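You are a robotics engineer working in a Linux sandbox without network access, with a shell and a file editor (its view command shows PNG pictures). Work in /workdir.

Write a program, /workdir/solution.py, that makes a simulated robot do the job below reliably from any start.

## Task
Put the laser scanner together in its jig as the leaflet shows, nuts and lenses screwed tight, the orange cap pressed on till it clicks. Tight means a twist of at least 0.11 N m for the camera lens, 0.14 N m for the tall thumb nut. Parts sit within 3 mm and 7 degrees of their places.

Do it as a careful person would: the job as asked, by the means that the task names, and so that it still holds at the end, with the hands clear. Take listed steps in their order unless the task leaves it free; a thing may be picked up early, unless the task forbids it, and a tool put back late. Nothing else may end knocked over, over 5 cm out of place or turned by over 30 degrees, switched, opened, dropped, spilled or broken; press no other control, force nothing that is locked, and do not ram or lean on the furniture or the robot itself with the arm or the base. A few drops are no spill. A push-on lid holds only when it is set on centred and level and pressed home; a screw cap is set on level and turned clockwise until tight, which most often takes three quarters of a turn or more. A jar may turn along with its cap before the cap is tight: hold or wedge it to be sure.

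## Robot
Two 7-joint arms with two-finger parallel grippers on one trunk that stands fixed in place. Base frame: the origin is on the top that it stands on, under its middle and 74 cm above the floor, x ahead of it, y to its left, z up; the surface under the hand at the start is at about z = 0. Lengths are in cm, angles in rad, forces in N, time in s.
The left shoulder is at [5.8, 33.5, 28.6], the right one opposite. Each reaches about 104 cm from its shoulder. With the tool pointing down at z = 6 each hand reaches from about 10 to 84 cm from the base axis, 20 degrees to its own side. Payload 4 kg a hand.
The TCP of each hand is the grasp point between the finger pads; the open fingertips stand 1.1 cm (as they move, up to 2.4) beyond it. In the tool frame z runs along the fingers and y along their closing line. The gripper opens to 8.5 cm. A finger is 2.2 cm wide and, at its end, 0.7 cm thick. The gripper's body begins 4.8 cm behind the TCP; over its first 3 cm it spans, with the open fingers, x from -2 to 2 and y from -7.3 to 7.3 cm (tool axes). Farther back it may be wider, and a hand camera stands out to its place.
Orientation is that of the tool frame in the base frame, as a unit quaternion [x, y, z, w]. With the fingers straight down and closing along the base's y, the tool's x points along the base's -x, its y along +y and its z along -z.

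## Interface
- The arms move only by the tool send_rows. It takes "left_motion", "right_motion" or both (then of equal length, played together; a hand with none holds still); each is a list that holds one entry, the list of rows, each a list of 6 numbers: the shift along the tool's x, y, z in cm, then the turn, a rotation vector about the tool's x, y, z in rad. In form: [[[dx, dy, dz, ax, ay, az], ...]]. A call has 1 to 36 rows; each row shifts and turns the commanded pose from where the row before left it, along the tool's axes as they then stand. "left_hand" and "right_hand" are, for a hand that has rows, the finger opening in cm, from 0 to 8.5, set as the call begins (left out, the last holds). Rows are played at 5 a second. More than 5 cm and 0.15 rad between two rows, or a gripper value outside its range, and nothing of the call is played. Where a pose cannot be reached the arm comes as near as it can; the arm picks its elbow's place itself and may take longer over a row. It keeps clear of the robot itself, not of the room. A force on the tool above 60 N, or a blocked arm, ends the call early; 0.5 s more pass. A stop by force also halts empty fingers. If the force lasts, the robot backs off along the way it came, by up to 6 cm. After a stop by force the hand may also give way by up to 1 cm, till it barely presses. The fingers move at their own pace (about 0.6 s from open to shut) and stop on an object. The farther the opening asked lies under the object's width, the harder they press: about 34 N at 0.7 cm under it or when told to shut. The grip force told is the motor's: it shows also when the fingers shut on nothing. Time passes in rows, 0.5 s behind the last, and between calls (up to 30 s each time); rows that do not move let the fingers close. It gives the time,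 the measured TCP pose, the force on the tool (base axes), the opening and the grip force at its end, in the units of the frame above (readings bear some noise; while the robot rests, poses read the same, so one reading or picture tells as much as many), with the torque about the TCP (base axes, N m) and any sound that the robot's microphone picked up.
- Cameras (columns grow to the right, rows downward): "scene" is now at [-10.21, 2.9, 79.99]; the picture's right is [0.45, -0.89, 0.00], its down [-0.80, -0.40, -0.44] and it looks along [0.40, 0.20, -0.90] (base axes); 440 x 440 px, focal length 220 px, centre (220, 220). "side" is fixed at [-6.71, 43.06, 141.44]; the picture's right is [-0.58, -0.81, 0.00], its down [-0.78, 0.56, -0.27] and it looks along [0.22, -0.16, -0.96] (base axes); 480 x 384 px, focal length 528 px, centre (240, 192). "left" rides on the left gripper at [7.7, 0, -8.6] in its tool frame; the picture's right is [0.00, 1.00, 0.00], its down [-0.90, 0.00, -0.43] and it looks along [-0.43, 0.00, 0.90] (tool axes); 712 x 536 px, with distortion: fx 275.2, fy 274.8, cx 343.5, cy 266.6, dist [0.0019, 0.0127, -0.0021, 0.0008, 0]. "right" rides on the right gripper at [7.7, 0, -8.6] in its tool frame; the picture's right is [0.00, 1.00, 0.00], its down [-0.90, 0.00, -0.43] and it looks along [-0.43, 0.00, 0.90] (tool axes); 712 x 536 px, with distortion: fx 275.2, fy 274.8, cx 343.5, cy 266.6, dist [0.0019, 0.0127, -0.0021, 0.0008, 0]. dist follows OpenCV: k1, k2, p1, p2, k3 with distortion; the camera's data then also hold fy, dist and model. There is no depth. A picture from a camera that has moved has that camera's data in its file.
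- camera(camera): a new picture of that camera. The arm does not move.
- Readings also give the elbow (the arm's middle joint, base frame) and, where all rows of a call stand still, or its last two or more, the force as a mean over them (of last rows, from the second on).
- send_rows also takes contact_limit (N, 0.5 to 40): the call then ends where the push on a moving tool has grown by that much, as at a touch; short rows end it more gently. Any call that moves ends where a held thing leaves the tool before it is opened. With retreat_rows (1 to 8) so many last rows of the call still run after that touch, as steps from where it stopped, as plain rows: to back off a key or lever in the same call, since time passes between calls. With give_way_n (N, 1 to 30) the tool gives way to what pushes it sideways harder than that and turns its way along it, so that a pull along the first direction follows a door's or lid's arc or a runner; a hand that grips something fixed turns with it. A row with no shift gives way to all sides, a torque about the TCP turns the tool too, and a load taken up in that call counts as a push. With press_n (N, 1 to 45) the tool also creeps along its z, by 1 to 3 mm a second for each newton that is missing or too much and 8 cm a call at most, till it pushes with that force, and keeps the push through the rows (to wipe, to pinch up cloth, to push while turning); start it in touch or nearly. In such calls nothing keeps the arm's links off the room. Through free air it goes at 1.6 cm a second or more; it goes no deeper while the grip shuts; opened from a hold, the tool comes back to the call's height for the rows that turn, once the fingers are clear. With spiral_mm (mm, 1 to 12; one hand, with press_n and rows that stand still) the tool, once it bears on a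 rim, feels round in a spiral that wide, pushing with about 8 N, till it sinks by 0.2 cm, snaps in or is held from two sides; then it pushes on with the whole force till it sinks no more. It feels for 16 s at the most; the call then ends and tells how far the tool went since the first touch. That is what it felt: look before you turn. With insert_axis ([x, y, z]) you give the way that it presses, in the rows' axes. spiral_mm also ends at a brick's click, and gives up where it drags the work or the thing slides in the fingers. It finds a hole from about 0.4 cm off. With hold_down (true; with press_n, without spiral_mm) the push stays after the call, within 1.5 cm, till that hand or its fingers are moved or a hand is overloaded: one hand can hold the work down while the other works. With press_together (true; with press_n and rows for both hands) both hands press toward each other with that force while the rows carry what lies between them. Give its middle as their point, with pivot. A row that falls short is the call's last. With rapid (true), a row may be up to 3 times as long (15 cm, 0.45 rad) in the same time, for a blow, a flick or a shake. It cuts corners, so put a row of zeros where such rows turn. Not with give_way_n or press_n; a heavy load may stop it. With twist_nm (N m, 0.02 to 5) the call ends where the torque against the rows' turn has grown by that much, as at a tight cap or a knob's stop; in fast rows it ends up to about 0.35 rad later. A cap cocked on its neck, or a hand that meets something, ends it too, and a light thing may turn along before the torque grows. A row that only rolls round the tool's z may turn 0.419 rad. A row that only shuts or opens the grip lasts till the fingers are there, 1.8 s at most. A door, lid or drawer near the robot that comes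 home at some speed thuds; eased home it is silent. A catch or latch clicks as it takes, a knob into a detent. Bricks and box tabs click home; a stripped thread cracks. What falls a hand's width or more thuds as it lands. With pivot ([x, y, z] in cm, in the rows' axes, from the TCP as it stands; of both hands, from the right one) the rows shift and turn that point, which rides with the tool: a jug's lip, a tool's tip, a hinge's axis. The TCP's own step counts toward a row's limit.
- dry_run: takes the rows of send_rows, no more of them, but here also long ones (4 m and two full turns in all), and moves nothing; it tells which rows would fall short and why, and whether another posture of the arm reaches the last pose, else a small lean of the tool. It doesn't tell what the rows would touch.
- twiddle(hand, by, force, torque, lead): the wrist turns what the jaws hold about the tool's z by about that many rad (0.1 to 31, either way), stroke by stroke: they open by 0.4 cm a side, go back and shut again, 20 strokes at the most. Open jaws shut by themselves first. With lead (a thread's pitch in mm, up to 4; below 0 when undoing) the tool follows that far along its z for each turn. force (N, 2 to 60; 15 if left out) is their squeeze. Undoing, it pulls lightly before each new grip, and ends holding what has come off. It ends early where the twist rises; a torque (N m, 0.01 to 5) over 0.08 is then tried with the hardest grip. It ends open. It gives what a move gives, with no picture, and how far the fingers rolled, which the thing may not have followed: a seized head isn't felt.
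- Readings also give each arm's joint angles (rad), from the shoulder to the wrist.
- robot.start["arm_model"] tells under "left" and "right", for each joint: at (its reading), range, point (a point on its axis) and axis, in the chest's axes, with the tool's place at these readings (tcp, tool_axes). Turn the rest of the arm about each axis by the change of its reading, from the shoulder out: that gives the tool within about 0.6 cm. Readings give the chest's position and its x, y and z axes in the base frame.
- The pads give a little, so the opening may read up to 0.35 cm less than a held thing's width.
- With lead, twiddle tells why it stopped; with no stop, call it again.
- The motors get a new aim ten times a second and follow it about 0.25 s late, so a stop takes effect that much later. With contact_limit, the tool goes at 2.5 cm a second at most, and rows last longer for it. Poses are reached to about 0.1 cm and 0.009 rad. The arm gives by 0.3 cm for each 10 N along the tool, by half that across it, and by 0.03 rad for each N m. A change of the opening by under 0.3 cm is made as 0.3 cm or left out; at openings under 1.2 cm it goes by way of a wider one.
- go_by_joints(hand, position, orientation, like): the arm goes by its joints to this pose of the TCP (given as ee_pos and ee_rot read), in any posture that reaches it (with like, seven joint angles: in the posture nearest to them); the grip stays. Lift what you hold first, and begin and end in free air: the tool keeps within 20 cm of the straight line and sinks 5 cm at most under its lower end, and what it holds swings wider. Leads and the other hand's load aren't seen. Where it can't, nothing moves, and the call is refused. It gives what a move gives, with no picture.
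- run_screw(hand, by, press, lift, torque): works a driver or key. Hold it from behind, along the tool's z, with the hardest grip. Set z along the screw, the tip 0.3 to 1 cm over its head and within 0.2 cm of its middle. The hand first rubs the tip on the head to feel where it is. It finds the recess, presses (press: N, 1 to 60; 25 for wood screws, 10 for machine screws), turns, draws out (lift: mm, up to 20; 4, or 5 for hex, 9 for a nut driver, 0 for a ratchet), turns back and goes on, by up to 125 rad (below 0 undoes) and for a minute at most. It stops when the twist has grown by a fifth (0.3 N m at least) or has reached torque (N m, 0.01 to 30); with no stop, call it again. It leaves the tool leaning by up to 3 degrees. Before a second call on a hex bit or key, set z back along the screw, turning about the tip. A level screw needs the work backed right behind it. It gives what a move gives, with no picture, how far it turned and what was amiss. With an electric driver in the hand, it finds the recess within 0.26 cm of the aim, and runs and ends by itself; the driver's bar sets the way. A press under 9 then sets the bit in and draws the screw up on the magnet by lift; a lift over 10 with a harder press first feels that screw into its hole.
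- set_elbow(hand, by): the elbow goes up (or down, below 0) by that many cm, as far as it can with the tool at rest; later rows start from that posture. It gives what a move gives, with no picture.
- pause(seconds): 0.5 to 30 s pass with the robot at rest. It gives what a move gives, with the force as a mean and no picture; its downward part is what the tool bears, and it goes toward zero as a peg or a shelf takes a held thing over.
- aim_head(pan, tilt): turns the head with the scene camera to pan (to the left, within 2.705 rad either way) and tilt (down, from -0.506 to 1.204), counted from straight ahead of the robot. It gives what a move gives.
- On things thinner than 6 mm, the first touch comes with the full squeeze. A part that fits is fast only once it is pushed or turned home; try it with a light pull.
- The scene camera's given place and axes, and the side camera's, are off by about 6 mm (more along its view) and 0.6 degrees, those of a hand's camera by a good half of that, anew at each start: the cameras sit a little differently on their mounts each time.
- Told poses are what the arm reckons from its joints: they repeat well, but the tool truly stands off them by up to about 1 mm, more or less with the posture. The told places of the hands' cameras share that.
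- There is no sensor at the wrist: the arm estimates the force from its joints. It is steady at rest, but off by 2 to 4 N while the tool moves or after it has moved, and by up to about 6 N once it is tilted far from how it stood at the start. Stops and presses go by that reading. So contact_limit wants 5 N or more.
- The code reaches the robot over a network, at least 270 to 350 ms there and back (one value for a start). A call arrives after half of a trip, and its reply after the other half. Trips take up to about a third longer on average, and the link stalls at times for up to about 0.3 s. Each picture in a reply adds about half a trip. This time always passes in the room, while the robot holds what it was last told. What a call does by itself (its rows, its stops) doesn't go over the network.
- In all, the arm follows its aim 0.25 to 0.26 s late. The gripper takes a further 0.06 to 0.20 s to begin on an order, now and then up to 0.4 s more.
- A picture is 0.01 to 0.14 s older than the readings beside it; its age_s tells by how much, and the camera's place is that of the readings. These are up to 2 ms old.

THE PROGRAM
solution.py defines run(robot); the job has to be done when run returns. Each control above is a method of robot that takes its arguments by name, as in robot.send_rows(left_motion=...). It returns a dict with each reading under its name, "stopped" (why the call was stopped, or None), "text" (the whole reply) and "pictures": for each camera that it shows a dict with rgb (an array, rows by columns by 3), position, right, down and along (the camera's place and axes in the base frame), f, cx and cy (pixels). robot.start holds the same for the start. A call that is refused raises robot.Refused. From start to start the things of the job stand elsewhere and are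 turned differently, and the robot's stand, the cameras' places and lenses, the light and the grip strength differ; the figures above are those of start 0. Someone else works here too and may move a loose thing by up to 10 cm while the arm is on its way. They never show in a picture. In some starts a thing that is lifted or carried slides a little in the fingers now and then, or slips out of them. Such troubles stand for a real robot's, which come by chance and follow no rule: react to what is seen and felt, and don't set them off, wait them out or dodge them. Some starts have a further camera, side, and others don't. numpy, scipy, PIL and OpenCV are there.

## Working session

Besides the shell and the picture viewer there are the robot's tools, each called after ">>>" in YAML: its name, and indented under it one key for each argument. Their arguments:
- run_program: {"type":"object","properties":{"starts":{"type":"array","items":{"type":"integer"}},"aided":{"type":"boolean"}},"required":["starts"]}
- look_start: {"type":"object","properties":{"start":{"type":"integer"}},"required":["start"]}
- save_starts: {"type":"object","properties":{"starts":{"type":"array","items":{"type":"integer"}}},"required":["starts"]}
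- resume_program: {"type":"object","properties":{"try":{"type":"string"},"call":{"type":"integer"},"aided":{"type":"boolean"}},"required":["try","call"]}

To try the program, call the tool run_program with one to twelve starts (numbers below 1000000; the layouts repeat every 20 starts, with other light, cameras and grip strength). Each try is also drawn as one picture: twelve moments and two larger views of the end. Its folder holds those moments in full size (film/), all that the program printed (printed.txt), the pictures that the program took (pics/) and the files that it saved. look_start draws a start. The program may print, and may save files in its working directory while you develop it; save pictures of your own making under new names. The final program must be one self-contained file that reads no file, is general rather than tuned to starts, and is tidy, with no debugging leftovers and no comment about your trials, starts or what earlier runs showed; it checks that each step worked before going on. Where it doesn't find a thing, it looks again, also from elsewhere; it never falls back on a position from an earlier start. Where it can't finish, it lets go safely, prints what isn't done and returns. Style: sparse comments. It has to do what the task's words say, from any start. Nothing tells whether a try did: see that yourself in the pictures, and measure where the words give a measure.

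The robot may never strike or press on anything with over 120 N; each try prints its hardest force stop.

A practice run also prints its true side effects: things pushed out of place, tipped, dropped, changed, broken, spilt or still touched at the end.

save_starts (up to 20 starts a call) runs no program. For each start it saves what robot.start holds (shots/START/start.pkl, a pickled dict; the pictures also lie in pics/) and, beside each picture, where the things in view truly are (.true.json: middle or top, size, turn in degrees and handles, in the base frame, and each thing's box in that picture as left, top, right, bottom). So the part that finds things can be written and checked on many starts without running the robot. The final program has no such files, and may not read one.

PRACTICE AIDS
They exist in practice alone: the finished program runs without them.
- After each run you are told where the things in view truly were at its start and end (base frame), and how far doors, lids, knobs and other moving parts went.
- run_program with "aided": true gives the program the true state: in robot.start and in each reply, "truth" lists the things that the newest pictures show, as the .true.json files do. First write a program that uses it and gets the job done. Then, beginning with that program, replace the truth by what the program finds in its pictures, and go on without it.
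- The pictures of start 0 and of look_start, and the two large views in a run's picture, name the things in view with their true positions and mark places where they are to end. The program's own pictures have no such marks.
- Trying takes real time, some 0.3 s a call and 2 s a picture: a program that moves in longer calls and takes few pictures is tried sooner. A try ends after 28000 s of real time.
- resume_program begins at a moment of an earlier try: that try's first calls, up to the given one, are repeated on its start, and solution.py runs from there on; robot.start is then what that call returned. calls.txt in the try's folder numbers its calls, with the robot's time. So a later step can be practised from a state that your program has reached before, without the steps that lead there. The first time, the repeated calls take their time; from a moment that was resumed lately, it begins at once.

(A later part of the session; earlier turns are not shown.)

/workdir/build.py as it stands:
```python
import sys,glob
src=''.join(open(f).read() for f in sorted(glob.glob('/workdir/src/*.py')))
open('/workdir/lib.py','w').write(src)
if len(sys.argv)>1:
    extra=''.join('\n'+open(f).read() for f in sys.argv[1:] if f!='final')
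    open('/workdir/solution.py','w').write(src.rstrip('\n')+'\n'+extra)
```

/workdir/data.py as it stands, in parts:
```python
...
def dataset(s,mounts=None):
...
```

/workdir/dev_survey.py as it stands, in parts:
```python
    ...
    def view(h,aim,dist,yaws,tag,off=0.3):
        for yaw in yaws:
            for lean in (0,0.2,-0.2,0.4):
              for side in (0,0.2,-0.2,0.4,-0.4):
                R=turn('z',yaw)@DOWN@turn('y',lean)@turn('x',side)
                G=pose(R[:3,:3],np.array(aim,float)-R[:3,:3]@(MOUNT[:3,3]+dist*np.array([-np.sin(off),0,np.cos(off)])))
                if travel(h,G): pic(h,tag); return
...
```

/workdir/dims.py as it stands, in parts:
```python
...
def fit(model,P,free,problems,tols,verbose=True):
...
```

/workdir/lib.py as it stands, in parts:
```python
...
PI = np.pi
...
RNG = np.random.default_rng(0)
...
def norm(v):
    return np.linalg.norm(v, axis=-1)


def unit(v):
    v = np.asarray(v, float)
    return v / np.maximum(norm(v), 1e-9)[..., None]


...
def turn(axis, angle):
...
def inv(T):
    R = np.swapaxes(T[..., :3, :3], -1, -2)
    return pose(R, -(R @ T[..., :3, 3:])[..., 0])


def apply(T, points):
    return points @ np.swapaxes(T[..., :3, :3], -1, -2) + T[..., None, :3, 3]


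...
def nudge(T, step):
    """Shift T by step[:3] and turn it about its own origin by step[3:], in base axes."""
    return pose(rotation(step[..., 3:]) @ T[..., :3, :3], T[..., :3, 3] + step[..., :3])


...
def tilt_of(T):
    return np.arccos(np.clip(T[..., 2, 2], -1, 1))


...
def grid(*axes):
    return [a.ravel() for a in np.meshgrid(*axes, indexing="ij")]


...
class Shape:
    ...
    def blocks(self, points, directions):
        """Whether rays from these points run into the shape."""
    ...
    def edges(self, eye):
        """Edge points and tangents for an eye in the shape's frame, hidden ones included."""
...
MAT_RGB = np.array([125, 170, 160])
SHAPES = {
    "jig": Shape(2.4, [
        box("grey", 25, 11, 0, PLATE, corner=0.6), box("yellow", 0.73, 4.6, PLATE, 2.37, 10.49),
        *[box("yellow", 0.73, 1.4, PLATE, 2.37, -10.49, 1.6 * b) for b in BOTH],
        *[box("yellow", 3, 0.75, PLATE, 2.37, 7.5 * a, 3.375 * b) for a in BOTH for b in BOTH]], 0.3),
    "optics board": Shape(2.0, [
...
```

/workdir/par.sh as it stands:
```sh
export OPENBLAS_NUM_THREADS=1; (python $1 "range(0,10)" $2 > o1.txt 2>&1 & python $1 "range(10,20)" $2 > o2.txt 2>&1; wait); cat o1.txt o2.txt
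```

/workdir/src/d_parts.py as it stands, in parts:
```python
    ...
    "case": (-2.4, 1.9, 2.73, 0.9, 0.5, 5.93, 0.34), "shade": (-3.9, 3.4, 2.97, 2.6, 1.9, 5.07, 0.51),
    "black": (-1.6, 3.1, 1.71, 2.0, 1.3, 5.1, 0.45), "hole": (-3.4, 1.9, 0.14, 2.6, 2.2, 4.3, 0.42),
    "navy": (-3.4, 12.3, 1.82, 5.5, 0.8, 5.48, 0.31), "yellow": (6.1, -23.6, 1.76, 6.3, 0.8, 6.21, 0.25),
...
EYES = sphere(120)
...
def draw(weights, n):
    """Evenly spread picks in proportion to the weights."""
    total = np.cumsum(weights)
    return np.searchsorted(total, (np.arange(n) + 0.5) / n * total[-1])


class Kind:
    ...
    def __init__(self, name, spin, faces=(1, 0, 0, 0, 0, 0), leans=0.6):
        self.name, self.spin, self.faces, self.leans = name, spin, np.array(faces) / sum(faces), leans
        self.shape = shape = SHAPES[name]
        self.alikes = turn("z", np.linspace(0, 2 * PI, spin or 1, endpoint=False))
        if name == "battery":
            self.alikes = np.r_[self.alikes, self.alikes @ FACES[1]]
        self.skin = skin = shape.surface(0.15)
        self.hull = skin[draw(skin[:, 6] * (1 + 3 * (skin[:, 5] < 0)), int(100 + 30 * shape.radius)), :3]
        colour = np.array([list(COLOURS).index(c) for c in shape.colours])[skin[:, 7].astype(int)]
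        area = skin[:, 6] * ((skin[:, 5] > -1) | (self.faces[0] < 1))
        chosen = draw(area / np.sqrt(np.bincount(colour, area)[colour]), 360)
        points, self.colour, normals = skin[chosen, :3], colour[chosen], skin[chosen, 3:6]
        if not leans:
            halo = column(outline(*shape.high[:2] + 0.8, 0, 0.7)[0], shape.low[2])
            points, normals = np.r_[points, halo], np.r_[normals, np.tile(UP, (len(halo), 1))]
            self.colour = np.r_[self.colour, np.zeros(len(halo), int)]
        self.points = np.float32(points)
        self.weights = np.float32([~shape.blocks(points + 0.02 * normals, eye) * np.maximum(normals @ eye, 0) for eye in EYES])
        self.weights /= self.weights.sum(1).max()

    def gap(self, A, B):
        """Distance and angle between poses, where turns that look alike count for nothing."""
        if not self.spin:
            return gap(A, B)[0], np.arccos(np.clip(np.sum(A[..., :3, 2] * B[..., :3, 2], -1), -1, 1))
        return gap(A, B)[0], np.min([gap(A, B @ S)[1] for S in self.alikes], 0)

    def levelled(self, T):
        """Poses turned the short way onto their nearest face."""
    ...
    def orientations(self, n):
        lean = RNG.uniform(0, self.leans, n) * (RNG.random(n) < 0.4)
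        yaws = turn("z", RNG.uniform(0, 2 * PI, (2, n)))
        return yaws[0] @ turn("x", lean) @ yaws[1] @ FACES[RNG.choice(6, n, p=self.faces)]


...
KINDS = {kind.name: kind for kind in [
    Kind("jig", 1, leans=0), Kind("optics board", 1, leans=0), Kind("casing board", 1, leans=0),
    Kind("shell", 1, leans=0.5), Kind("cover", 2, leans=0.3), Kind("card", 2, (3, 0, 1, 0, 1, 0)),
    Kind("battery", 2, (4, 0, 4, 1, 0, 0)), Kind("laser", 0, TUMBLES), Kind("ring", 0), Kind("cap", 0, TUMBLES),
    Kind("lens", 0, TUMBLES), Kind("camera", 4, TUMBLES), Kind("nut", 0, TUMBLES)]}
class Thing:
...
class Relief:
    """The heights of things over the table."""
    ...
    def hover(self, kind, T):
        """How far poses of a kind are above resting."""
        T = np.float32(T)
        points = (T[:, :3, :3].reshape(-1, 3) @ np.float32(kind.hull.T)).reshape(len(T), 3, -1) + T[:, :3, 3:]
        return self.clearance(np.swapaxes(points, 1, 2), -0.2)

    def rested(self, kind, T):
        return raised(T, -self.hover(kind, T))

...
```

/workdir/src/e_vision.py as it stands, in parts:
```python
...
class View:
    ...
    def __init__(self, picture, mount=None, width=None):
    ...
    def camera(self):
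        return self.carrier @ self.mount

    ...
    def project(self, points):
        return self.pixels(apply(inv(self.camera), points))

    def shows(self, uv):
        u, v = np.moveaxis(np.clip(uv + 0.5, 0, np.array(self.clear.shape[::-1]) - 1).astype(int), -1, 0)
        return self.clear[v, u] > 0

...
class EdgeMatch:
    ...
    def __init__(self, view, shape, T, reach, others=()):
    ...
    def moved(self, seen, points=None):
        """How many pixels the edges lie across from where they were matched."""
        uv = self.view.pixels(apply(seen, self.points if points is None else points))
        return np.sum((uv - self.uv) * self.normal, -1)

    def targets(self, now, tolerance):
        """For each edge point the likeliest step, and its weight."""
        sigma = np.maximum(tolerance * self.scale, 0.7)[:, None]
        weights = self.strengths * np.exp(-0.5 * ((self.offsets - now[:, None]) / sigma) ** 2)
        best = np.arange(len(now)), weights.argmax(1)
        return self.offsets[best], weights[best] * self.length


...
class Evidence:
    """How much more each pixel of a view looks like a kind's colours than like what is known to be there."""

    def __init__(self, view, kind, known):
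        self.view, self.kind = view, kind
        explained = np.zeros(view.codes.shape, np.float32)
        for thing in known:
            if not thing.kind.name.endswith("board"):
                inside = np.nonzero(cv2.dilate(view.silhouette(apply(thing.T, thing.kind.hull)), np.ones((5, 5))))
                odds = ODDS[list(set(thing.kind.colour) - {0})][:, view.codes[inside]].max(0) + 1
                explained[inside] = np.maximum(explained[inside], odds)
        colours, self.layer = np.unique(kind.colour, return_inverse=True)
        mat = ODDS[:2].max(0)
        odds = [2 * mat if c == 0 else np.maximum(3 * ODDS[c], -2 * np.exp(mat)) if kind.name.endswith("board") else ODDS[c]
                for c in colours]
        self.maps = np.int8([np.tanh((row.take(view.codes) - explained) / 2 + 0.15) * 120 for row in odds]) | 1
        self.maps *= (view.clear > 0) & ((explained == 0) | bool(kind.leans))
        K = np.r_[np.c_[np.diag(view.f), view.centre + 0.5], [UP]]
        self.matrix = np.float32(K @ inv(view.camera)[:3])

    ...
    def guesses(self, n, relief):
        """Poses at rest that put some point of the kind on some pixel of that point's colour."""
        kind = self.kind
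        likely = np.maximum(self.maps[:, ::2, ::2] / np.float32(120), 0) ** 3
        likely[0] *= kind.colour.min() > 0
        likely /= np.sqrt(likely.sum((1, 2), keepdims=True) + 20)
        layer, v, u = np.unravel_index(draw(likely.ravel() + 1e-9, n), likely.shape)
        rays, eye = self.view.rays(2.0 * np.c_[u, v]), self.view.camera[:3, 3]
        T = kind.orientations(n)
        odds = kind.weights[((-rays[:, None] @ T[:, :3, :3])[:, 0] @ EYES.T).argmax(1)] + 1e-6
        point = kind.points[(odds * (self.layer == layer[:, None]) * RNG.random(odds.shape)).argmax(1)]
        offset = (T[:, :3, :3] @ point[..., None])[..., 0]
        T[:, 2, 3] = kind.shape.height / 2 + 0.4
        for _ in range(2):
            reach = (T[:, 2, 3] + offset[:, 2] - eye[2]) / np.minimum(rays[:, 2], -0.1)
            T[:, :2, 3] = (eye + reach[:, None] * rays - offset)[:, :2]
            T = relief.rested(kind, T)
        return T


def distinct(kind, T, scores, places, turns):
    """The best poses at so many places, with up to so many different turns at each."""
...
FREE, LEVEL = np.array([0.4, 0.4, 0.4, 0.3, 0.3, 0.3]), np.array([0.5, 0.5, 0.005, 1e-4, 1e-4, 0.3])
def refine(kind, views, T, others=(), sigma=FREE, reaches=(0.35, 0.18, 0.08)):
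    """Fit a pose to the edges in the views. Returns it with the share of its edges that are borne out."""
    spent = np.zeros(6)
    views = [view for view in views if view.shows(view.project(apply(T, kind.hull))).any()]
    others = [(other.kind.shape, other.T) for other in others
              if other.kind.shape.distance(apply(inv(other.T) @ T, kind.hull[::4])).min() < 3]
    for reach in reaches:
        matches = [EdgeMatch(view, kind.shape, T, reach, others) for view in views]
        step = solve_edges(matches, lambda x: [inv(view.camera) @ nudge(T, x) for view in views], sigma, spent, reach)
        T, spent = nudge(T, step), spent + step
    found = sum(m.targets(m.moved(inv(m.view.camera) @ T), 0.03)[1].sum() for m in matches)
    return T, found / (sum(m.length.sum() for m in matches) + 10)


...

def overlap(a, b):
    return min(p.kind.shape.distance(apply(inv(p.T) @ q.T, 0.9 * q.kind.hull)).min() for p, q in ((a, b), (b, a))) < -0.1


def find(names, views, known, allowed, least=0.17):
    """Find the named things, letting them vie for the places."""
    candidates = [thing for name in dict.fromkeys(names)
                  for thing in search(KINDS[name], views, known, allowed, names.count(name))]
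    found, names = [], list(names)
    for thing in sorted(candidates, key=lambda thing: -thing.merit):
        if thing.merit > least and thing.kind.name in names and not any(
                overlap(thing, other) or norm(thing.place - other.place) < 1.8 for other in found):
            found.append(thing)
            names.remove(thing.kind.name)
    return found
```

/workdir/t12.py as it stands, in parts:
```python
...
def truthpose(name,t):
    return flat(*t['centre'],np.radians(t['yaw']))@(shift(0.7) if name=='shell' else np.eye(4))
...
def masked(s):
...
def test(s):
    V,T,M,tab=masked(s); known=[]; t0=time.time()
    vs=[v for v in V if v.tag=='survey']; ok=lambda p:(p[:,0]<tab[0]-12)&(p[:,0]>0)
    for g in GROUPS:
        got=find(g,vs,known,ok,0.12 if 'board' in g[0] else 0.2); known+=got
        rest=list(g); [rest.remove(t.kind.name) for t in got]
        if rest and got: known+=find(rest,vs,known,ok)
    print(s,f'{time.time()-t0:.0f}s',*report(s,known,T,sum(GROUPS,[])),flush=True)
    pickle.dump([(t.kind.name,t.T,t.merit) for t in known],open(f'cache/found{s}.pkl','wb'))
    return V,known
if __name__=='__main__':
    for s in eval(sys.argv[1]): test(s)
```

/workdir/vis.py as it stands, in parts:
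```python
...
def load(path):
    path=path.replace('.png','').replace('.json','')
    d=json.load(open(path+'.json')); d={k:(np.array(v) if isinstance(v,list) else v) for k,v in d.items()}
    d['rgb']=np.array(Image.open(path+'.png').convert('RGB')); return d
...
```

View /workdir/v/a.png

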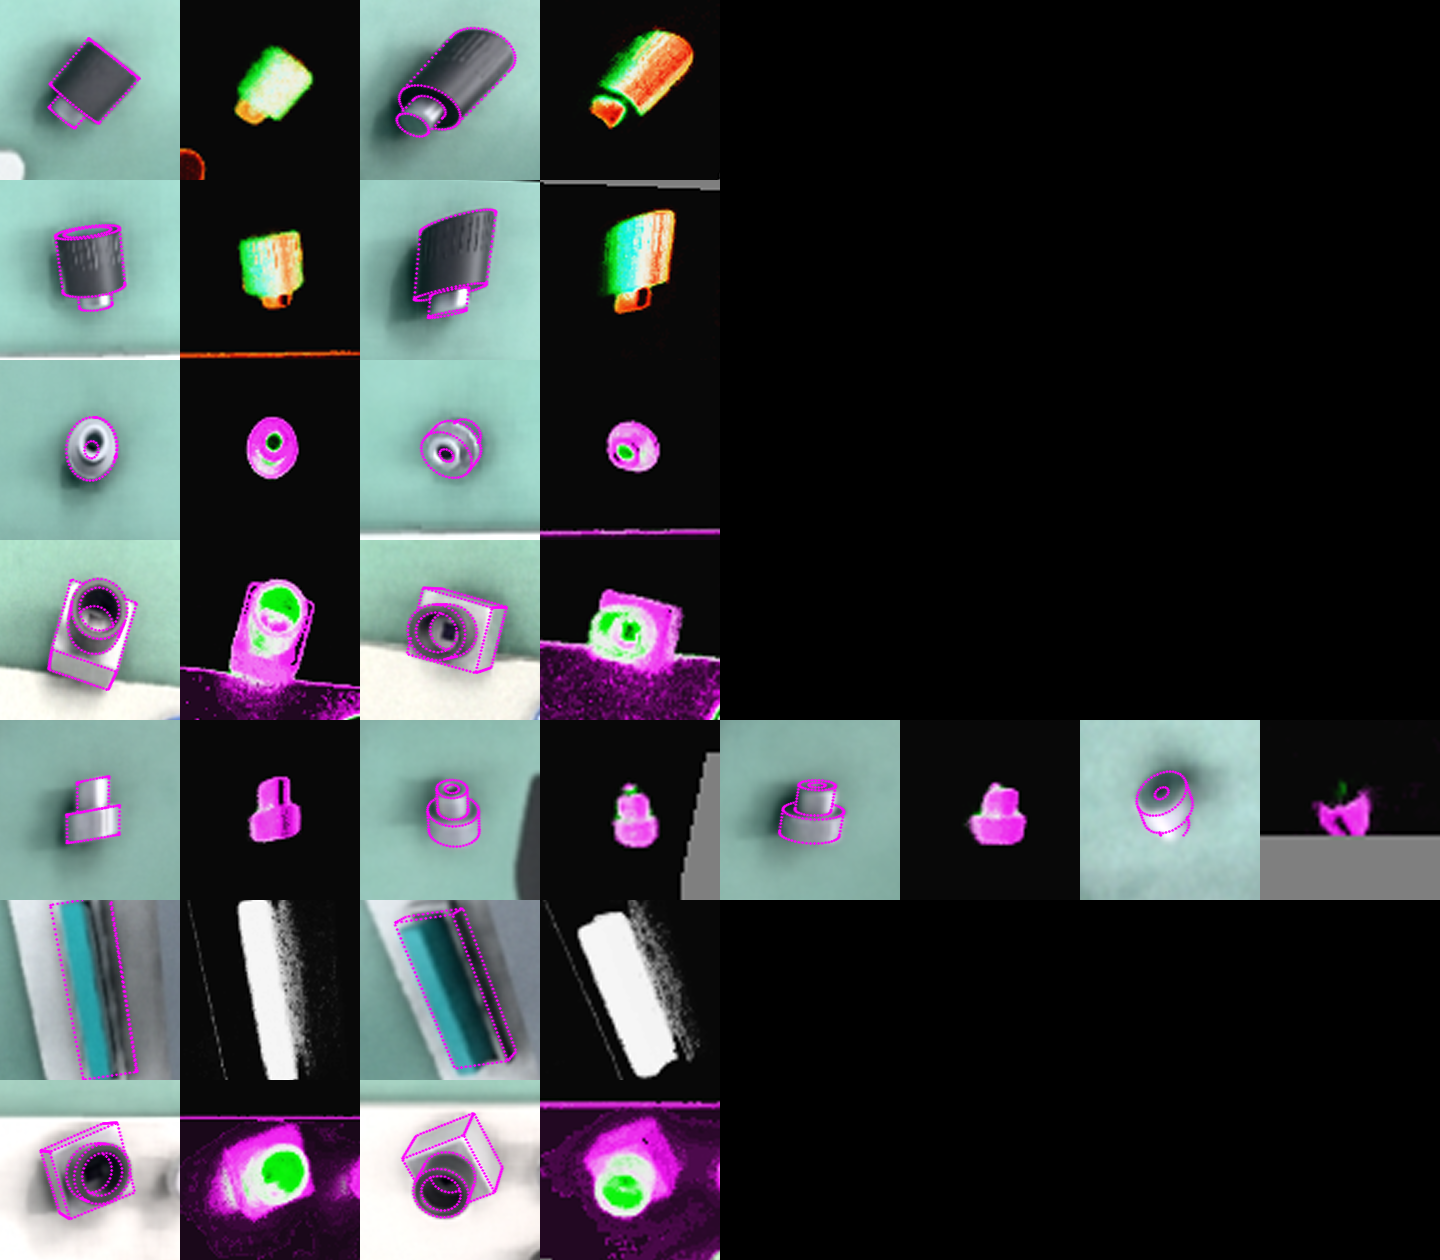

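```bash
cd /workdir && python - <<'EOF'
s=open('src/e_vision.py').read()
a=s.index("    found = sum(m.targets"); b=s.index("def overlap")
s=s[:a]+'''    return T, np.sum([(m.targets(m.moved(inv(m.view.camera) @ T), 0.03)[1].sum(), m.length.sum()) for m in matches] + [(0, 5)], 0)


def search(kind, views, known, allowed, places, turns):
    """Look for a kind by its colours, then by its edges. Returns candidates with their merits."""
    relief, evidence = Relief(known if kind.leans else []), [Evidence(view, kind, known, allowed) for view in views]
    unknown = 1.6 * (kind.leans and not any(thing.kind.name.endswith("board") for thing in known))

    def score(T, every=1):
        total, sight = sum(e.score(T, every) for e in evidence)
        height = relief.hover(kind, T)
        afloat = np.maximum(np.maximum(-height, height - unknown) - 0.25, 0)
        return total / (sight + 1) - 0.4 * afloat - 10 * ~allowed(T[:, :3, 3])

    T, size = np.concatenate([e.guesses((2000 + 1000 * places) // len(views), relief) for e in evidence]), kind.shape.radius
    scores = score(T, 4)
    for stage, reach in enumerate(np.geomspace(0.3 + size / 6, 0.08, 12)):
        T = distinct(kind, T, scores, places * max(4 - stage // 2, 1), turns + 3)
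        spread = reach * np.array([1, 1, 0.4, *[min(1 / size, 2 / kind.shape.height) * (kind.leans > 0)] * 2, 1 / size])
        steps = RNG.normal(size=(min(1800 // len(T), 50), len(T), 6)) * spread
        steps *= RNG.random(steps.shape) < 0.6
        steps[0] = 0
        tries = nudge(np.tile(T, (len(steps), 1, 1)), steps.reshape(-1, 6))
        tries[len(T)::5] = relief.rested(kind, kind.levelled(tries[len(T)::5]))
        scores = score(tries, 3 if stage < 8 else 1).reshape(len(steps), -1)
        T, scores = tries[scores.argmax(0) * len(T) + np.arange(len(T))], scores.max(0)
    good = scores > 0.2 * max(scores.max(), 0)
    starts = distinct(kind, T[good], scores[good], places, turns)
    if not kind.leans:
        starts = [T @ turn("z", k * PI / 2) for T in starts for k in range(4)]
    found = []
    for start in starts:
        fits = [(*refine(kind, views, start, known), 0)] if kind.leans else []
        start = fits[0][0] if fits else start
        level = relief.rested(kind, kind.levelled(start[None]))[0]
        if gap(level, start)[1] < 0.4 and not unknown:
            fits.append((*refine(kind, views, level, known, LEVEL, (0.35, 0.18, 0.08) if fits else (1.2, 0.5, 0.15)), 1))
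        for T, (borne, length), level in fits:
            found.append(Thing(kind, T, max(score(T[None])[0], 0) ** 0.5 * borne / length * (1 + 0.06 * level)))
            found[-1].features = score(T[None])[0], borne, length, level, relief.hover(kind, T[None])[0]
    return found


'''+s[b:]
s=s.replace("def __init__(self, view, kind, known):\n        self.view, self.kind = view, kind\n","def __init__(self, view, kind, known, allowed):\n        self.view, self.kind, self.allowed = view, kind, allowed\n")
s=s.replace('''        likely[0] *= kind.colour.min() > 0
''','''        likely[0] *= kind.colour.min() > 0
        eye, rays = self.view.camera[:3, 3], self.view.rays(2.0 * np.transpose(grid(*map(np.arange, likely.shape[1:])))[:, ::-1])
        ground = eye + rays * (eye[2] - 2) / np.maximum(-rays[:, 2:], 0.01)
        likely *= self.allowed(ground).reshape(likely.shape[1:])
''').replace('''        layer, v, u = np.unravel_index(draw(likely.ravel() + 1e-9, n), likely.shape)
        rays, eye = self.view.rays(2.0 * np.c_[u, v]), self.view.camera[:3, 3]
        T = kind.orientations(n)
''','''        layer, pixel = np.divmod(draw(likely.ravel() + 1e-9, n), len(rays))
        T, rays = kind.orientations(n), rays[pixel]
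''')
s=s.replace('''def find(names, views, known, allowed, least=0.17):''','''def find(names, views, known, allowed, least=0.2):''').replace("allowed, names.count(name))]","allowed, names.count(name) + 3, 4 if KINDS[name].leans else 1)]")
open('src/e_vision.py','w').write(s)
s=open('src/d_parts.py').read()
s=s.replace("self.weights /= self.weights.sum(1).max()","self.weights /= self.weights.sum(1)[EYES[:, 2] > 0].mean()").replace('"black": (-1.6, 3.1, 1.71, 2.0, 1.3, 5.1, 0.45)','"black": (-1.6, 2.6, 1.71, 1.7, 1.3, 5.3, 0.45)')
open('src/d_parts.py','w').write(s)
EOF
python build.py
cat > t15.py <<'EOF'
from t12 import *
def known_of(s,T):
    F=[Thing(KINDS[n],X,m) for n,X,m in pickle.load(open(f'cache/found{s}.pkl','rb'))]
    return [f for f in F if min(norm(f.place-truthpose(f.kind.name,t)[:3,3]) for t in T[f.kind.name])<1.5]
def closeviews(V,c):
    vs=[v for v in V if v.shows(v.project(c[None]))[0] and norm(v.camera[:3,3]-c)<29 and unit(v.camera[:3,3]-c)[2]>0.7]
    vs.sort(key=lambda v:norm(v.camera[:3,3]-c))
    if len(vs)<2: return []
    a=vs[0]; b=max(vs[1:],key=lambda v:min(norm(unit(v.camera[:3,3]-c)-unit(a.camera[:3,3]-c)),0.6)/norm(v.camera[:3,3]-c))
    return [a,b]
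if __name__=='__main__':
  for s in eval(sys.argv[1]):
    V,T,M,tab=masked(s); F=known_of(s,T); out=[]; t0=time.time()
    for name,kind in KINDS.items():
        if not kind.leans: continue
        for t in T[name]:
            c=truthpose(name,t)[:3,3]; vs=closeviews(V,c)
            if not vs: continue
            known=[f for f in F if norm(f.place-c)>1.5 or not f.kind.leans]
            R=search(kind,vs,known,lambda p:norm((p-c)[:,:2])<kind.shape.radius+1.5,1,8)
            out.append((s,name,t,[V.index(v) for v in vs],[(r.T,r.features) for r in R]))
    pickle.dump(out,open(f'cache/cands{s}.pkl','wb')); print(s,len(out),f'{time.time()-t0:.0f}s',end=' ')
EOF
cat > t16.py <<'EOF'
from t12 import *
A=sum([pickle.load(open(f'cache/cands{s}.pkl','rb')) for s in range(20)],[])
def err(name,t,X):
    k=KINDS[name]; tl=np.degrees(tilt_of(X)); tl=min(tl,180-tl) if name=='battery' else tl
    return norm(truthpose(name,t)[:3,3]-X[:3,3]),np.degrees(k.gap(X,truthpose(name,t))[1]) if t['tilt']==0 else abs(tl-t['tilt'])
E=[np.array([err(n,t,X) for X,_ in R]).reshape(-1,2) for _,n,t,_,R in A]; Fs=[np.array([f for _,f in R]).reshape(-1,5) for *_,R in A]
def ok(e): return (e[...,0]<0.45)&(e[...,1]<7)
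def run(a,b,c,show=False):
    n=0
    for (s,name,t,_,R),e,f in zip(A,E,Fs):
        if not len(f): n+=1; continue
        m=np.maximum(f[:,0],0)**a*f[:,1]/f[:,2]**b*(1+c*f[:,3]); k=m.argmax()
        if not ok(e[k]):
            n+=1
            if show: print(s,name,t['tilt'],'got',e[k].round(1),f[k].round(2),'| best ok',(f[ok(e)][m[ok(e)].argmax()].round(2) if ok(e).any() else None))
    return n
if __name__=='__main__':
  print(len(A),'no good cand',sum(not ok(e).any() for e in E))
  res=sorted((run(a,b,c),a,b,c) for a in(0,0.25,0.5,1,1.5) for b in(0.3,0.5,0.7,1) for c in(0,0.05,0.1,0.2)); print(res[:8])
  run(*res[0][1:],True)
EOF
time bash par.sh t15.py; python t16.py
```

```text
0 14 5s 1 12 4s 2 13 5s 3 13 5s 4 15 6s 5 14 5s 6 14 5s 7 14 6s 8 13 5s 9 14 6s 10 12 5s 11 13 5s 12 14 5s 13 13 5s 14 12 4s 15 14 6s 16 14 6s 17 12 5s 18 14 5s 19 13 5s 267 no good cand 25
[(31, 0, 0.7, 0), (31, 0, 0.7, 0.1), (32, 0, 0.5, 0), (32, 0, 0.5, 0.1), (32, 0, 0.7, 0.05), (32, 0.25, 1, 0), (32, 0.25, 1, 0.05), (32, 0.25, 1, 0.2)]
0 card 0 got [1.  9.6] [  0.17 189.28 340.13   0.     0.13] | best ok None
0 battery 0 got [ 0.4 17.6] [  0.46 141.05 269.8    0.    -0.27] | best ok [  0.46 116.05 266.71   1.    -0.  ]
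0 camera 0 got [0.4 9.6] [  0.18 162.54 432.     0.    -0.4 ] | best ok [  0.13 115.83 432.11   1.    -0.  ]
2 card 0 got [ 0.9 14.3] [  0.24 223.45 364.35   0.     0.06] | best ok None
2 camera 0 got [ 0.3 41.9] [  0.32 160.34 438.98   0.    -0.09] | best ok None
3 battery 0 got [0.3 9.1] [  0.21 127.59 176.63   0.    -0.81] | best ok None
4 card 0 got [0.8 0. ] [ -0.03 216.48 362.75   1.     0.66] | best ok None
4 cap 90 got [ 0.4 18.5] [  0.32  69.23 127.11   0.    -0.36] | best ok [  0.3   57.3  146.14   1.     0.  ]
4 lens 90 got [0.8 0. ] [ -0.08  52.92 195.67   1.    -0.  ] | best ok None
5 lens 90 got [ 0.3 26.3] [  0.05  93.3  241.21   0.     0.11] | best ok None
6 card 0 got [ 0.9 58.4] [  0.18 200.43 352.62   0.     0.36] | best ok None
6 camera 19 got [0.2 7.3] [  0.26 144.62 354.1    0.    -0.22] | best ok None
8 card 0 got [  1.  163.5] [ -0.04 181.45 311.04   0.    -0.91] | best ok None
8 camera 90 got [3.  7.6] [  0.19  54.81 109.65   0.     0.02] | best ok None
9 card 0 got [1.1 9.5] [  0.18 200.12 357.13   0.     0.21] | best ok None
10 cap 33 got [ 0.2 12.4] [  0.5   87.43 156.93   0.    -0.14] | best ok None
11 card 0 got [  0.7 178.1] [  0.09 230.88 313.83   0.     0.31] | best ok None
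11 nut 0 got [0.3 7.9] [  0.55  69.21 128.72   0.    -0.21] | best ok [  0.54  63.84 124.94   1.    -0.  ]
12 shell 25 got [ 0.5 16.8] [   0.5  1411.33 2775.17    0.      0.19] | best ok None
12 card 0 got [  0.3 177.2] [  0.02 176.34 222.88   0.    -0.82] | best ok None
12 camera 0 got [ 0.4 19.6] [  0.34 124.86 345.13   0.    -0.33] | best ok None
13 card 0 got [ 0.4 10.1] [  0.27 136.71 213.29   0.     0.03] | best ok None
15 lens 0 got [ 0.5 22.9] [  0.39 110.1  213.52   0.    -0.09] | best ok [  0.18  90.19 226.49   1.     0.  ]
15 camera 0 got [0.4 7.9] [  0.3  144.23 431.69   1.     0.  ] | best ok None
17 battery 0 got [0.3 7.4] [  0.22 111.42 155.69   0.    -0.9 ] | best ok None
17 camera 0 got [ 0.5 22.9] [  0.35 139.49 407.45   1.     0.  ] | best ok None
18 card 0 got [0.9 8.1] [  0.04 171.31 341.03   0.    -0.36] | best ok None
18 battery 0 got [ 0.3 10.2] [  0.24 126.45 174.71   0.    -0.92] | best ok None
18 camera 0 got [ 0.2 12.2] [  0.36 186.71 430.96   1.     0.  ] | best ok [  0.36 136.26 409.27   1.     0.  ]
19 card 0 got [ 1.9 31.2] [  0.15 142.54 340.01   0.    -0.16] | best ok None
19 lens 0 got [ 1.  22.6] [  0.43 115.44 242.67   0.    -0.54] | best ok None
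real	1m3.037s
user	2m3.087s
sys	0m0.522s
```

```bash
cd /workdir && cat > t17.py <<'EOF'
from t16 import *
import dims,t7
from dims import fit
good={}
for (s,name,t,vi,R),e,f in zip(A,E,Fs):
    if len(f) and ok(e).any() and name in('lens','nut','camera','laser','cap','ring','battery'):
        m=f[:,1]/f[:,2]**0.7*ok(e); k=m.argmax()
        if e[k,0]<0.3: good.setdefault(name,[]).append((s,t,R[k][0]))
def feat(c): t=c.sum(1)+45; return np.c_[100*(c[:,0]-c[:,1])/t,100*(c[:,2]-c[:,1])/t,np.log(t)]
G={}; PR={}
for s in range(20):
    V,T,M,_=dataset(s)
    for name,L in good.items():
        for s_,t,X in L:
            if s_!=s: continue
            th=dims.Thing(V,X,(0.2,0.2,0.2,0.05,0.05,0.05),32); S=SHAPES[name]; R=KINDS[name].skin[::3]
            for v in th.views:
                r,g,b=sm=np.float32(v.rgb[:357:4,::4]).reshape(-1,3).T; mat=(g>1.1*r)&(g<1.9*r)&(g>b)&(g>60)&(g<250); gain=MAT_RGB/np.median(sm[:,mat],1)
                eye=apply(inv(X),v.camera[None,:3,3])[0]; d=unit(eye-R[:,:3]); w=R[:,6]*np.sum(R[:,3:6]*d,1); uv=v.project(apply(X,R[:,:3]))
                k=np.flatnonzero((w>0.3*R[:,6])&v.shows(uv)&~S.blocks(R[:,:3]+0.02*R[:,3:6],d)); u=np.int32(uv[k]+.5); c=v.rgb[u[:,1],u[:,0]]*gain
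                for p in set(R[k,7].astype(int)):
                    m=R[k,7]==p; G.setdefault((name,S.colours[p],t['tilt']>60),[]).append(np.c_[feat(c[m]),w[k][m]])
            if t['tilt']>10 and name in t7.MOD:
                for v in th.views: v.codes=None
                PR.setdefault(name,[]).append(th)
def tfit(f,w,nu=4):
    d=f.shape[1]; u=np.ones(len(f))
    for _ in range(30):
        mu=(w*u)@f/(w*u).sum(); D=f-mu; C=(D.T*w*u)@D/w.sum(); u=(nu+d)/(nu+np.sum(D@np.linalg.inv(C)*D,1))
    return mu,C
for m,L in sorted(G.items()):
    B=np.concatenate(L)
    if len(B)<300: continue
    mu,C=tfit(B[:,:2],B[:,3]); b,S=tfit(B[:,2:3],B[:,3],8); e,U=np.linalg.eigh(C)
    print(m,len(L),f'({mu[0]:.1f}, {mu[1]:.1f}, {np.arctan2(U[1,1],U[0,1])%PI:.2f}, {e[1]**.5:.1f}, {e[0]**.5:.1f}, {b[0]:.2f}, {S[0,0]**.5:.2f})')
for name,P in dict(camera=[2.55,2.3,.33],laser=[2.55,1.22],lens=[1.5,.82,2.05],nut=[1.3,1.17,.6]).items():
    print(name,len(PR[name]),end=' '); fit(t7.MOD[name][0],P,list(range(len(P))),PR[name],[0.15,0.1,0.07,0.05,0.04,0.04])
EOF
python t17.py
```

```text
('battery', 'teal', False) 45 (-24.3, 1.2, 3.12, 5.5, 0.4, 5.92, 0.31)
('battery', 'teal', True) 11 (-24.0, 1.4, 3.12, 4.1, 0.4, 6.00, 0.29)
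('camera', 'black', False) 226 (-1.9, 3.4, 1.27, 1.9, 1.7, 4.96, 0.56)
('camera', 'black', True) 13 (-2.7, 2.4, 0.03, 2.7, 1.2, 5.41, 0.43)
('camera', 'steel', False) 226 (-1.7, 1.4, 0.28, 1.1, 0.6, 6.03, 0.37)
('camera', 'steel', True) 13 (-2.6, 1.3, 0.26, 1.9, 0.3, 6.18, 0.35)
('cap', 'orange', False) 104 (20.7, -12.7, 2.28, 8.0, 1.9, 6.00, 0.30)
('cap', 'orange', True) 21 (21.4, -14.4, 2.44, 8.3, 2.6, 5.80, 0.42)
('cap', 'violet', False) 99 (-1.1, 31.4, 2.00, 8.5, 2.2, 5.92, 0.15)
('laser', 'brass', False) 108 (6.6, -17.9, 1.89, 8.4, 2.3, 5.93, 0.29)
('laser', 'brass', True) 49 (5.6, -20.9, 1.76, 6.5, 3.3, 5.95, 0.33)
('laser', 'red', False) 108 (37.6, -1.2, 3.09, 9.6, 0.9, 5.64, 0.23)
('laser', 'red', True) 49 (36.8, -0.8, 3.09, 10.2, 0.9, 5.85, 0.31)
('lens', 'black', False) 205 (-1.3, 2.3, 1.67, 1.4, 1.1, 5.30, 0.39)
('lens', 'black', True) 35 (-3.4, 2.3, 0.15, 3.9, 1.2, 5.28, 0.39)
('lens', 'navy', False) 196 (-3.3, 12.5, 1.82, 5.9, 0.7, 5.50, 0.33)
('lens', 'steel', False) 83 (-1.4, 1.2, 1.85, 0.9, 0.7, 5.18, 0.27)
('lens', 'steel', True) 34 (-3.9, 1.1, 0.33, 3.4, 0.8, 5.94, 0.35)
('nut', 'black', False) 228 (-1.7, 4.2, 1.82, 2.5, 1.3, 5.11, 0.53)
('nut', 'steel', False) 418 (-1.1, 1.5, 0.12, 0.8, 0.6, 6.32, 0.28)
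('nut', 'steel', True) 104 (-3.0, 1.3, 0.28, 3.2, 0.6, 6.11, 0.37)
('ring', 'blue', False) 314 (-9.3, 17.8, 2.11, 7.3, 1.1, 6.04, 0.40)
camera 10 rms 0.568 support 0.536 P [2.557, 2.303, 0.336]
laser 6 rms 0.491 support 0.655 P [2.57, 1.26]
lens 8 rms 0.474 support 0.627 P [1.476, 0.779, 2.032]
nut 8 rms 0.461 support 0.658 P [1.314, 1.119, 0.82]
```

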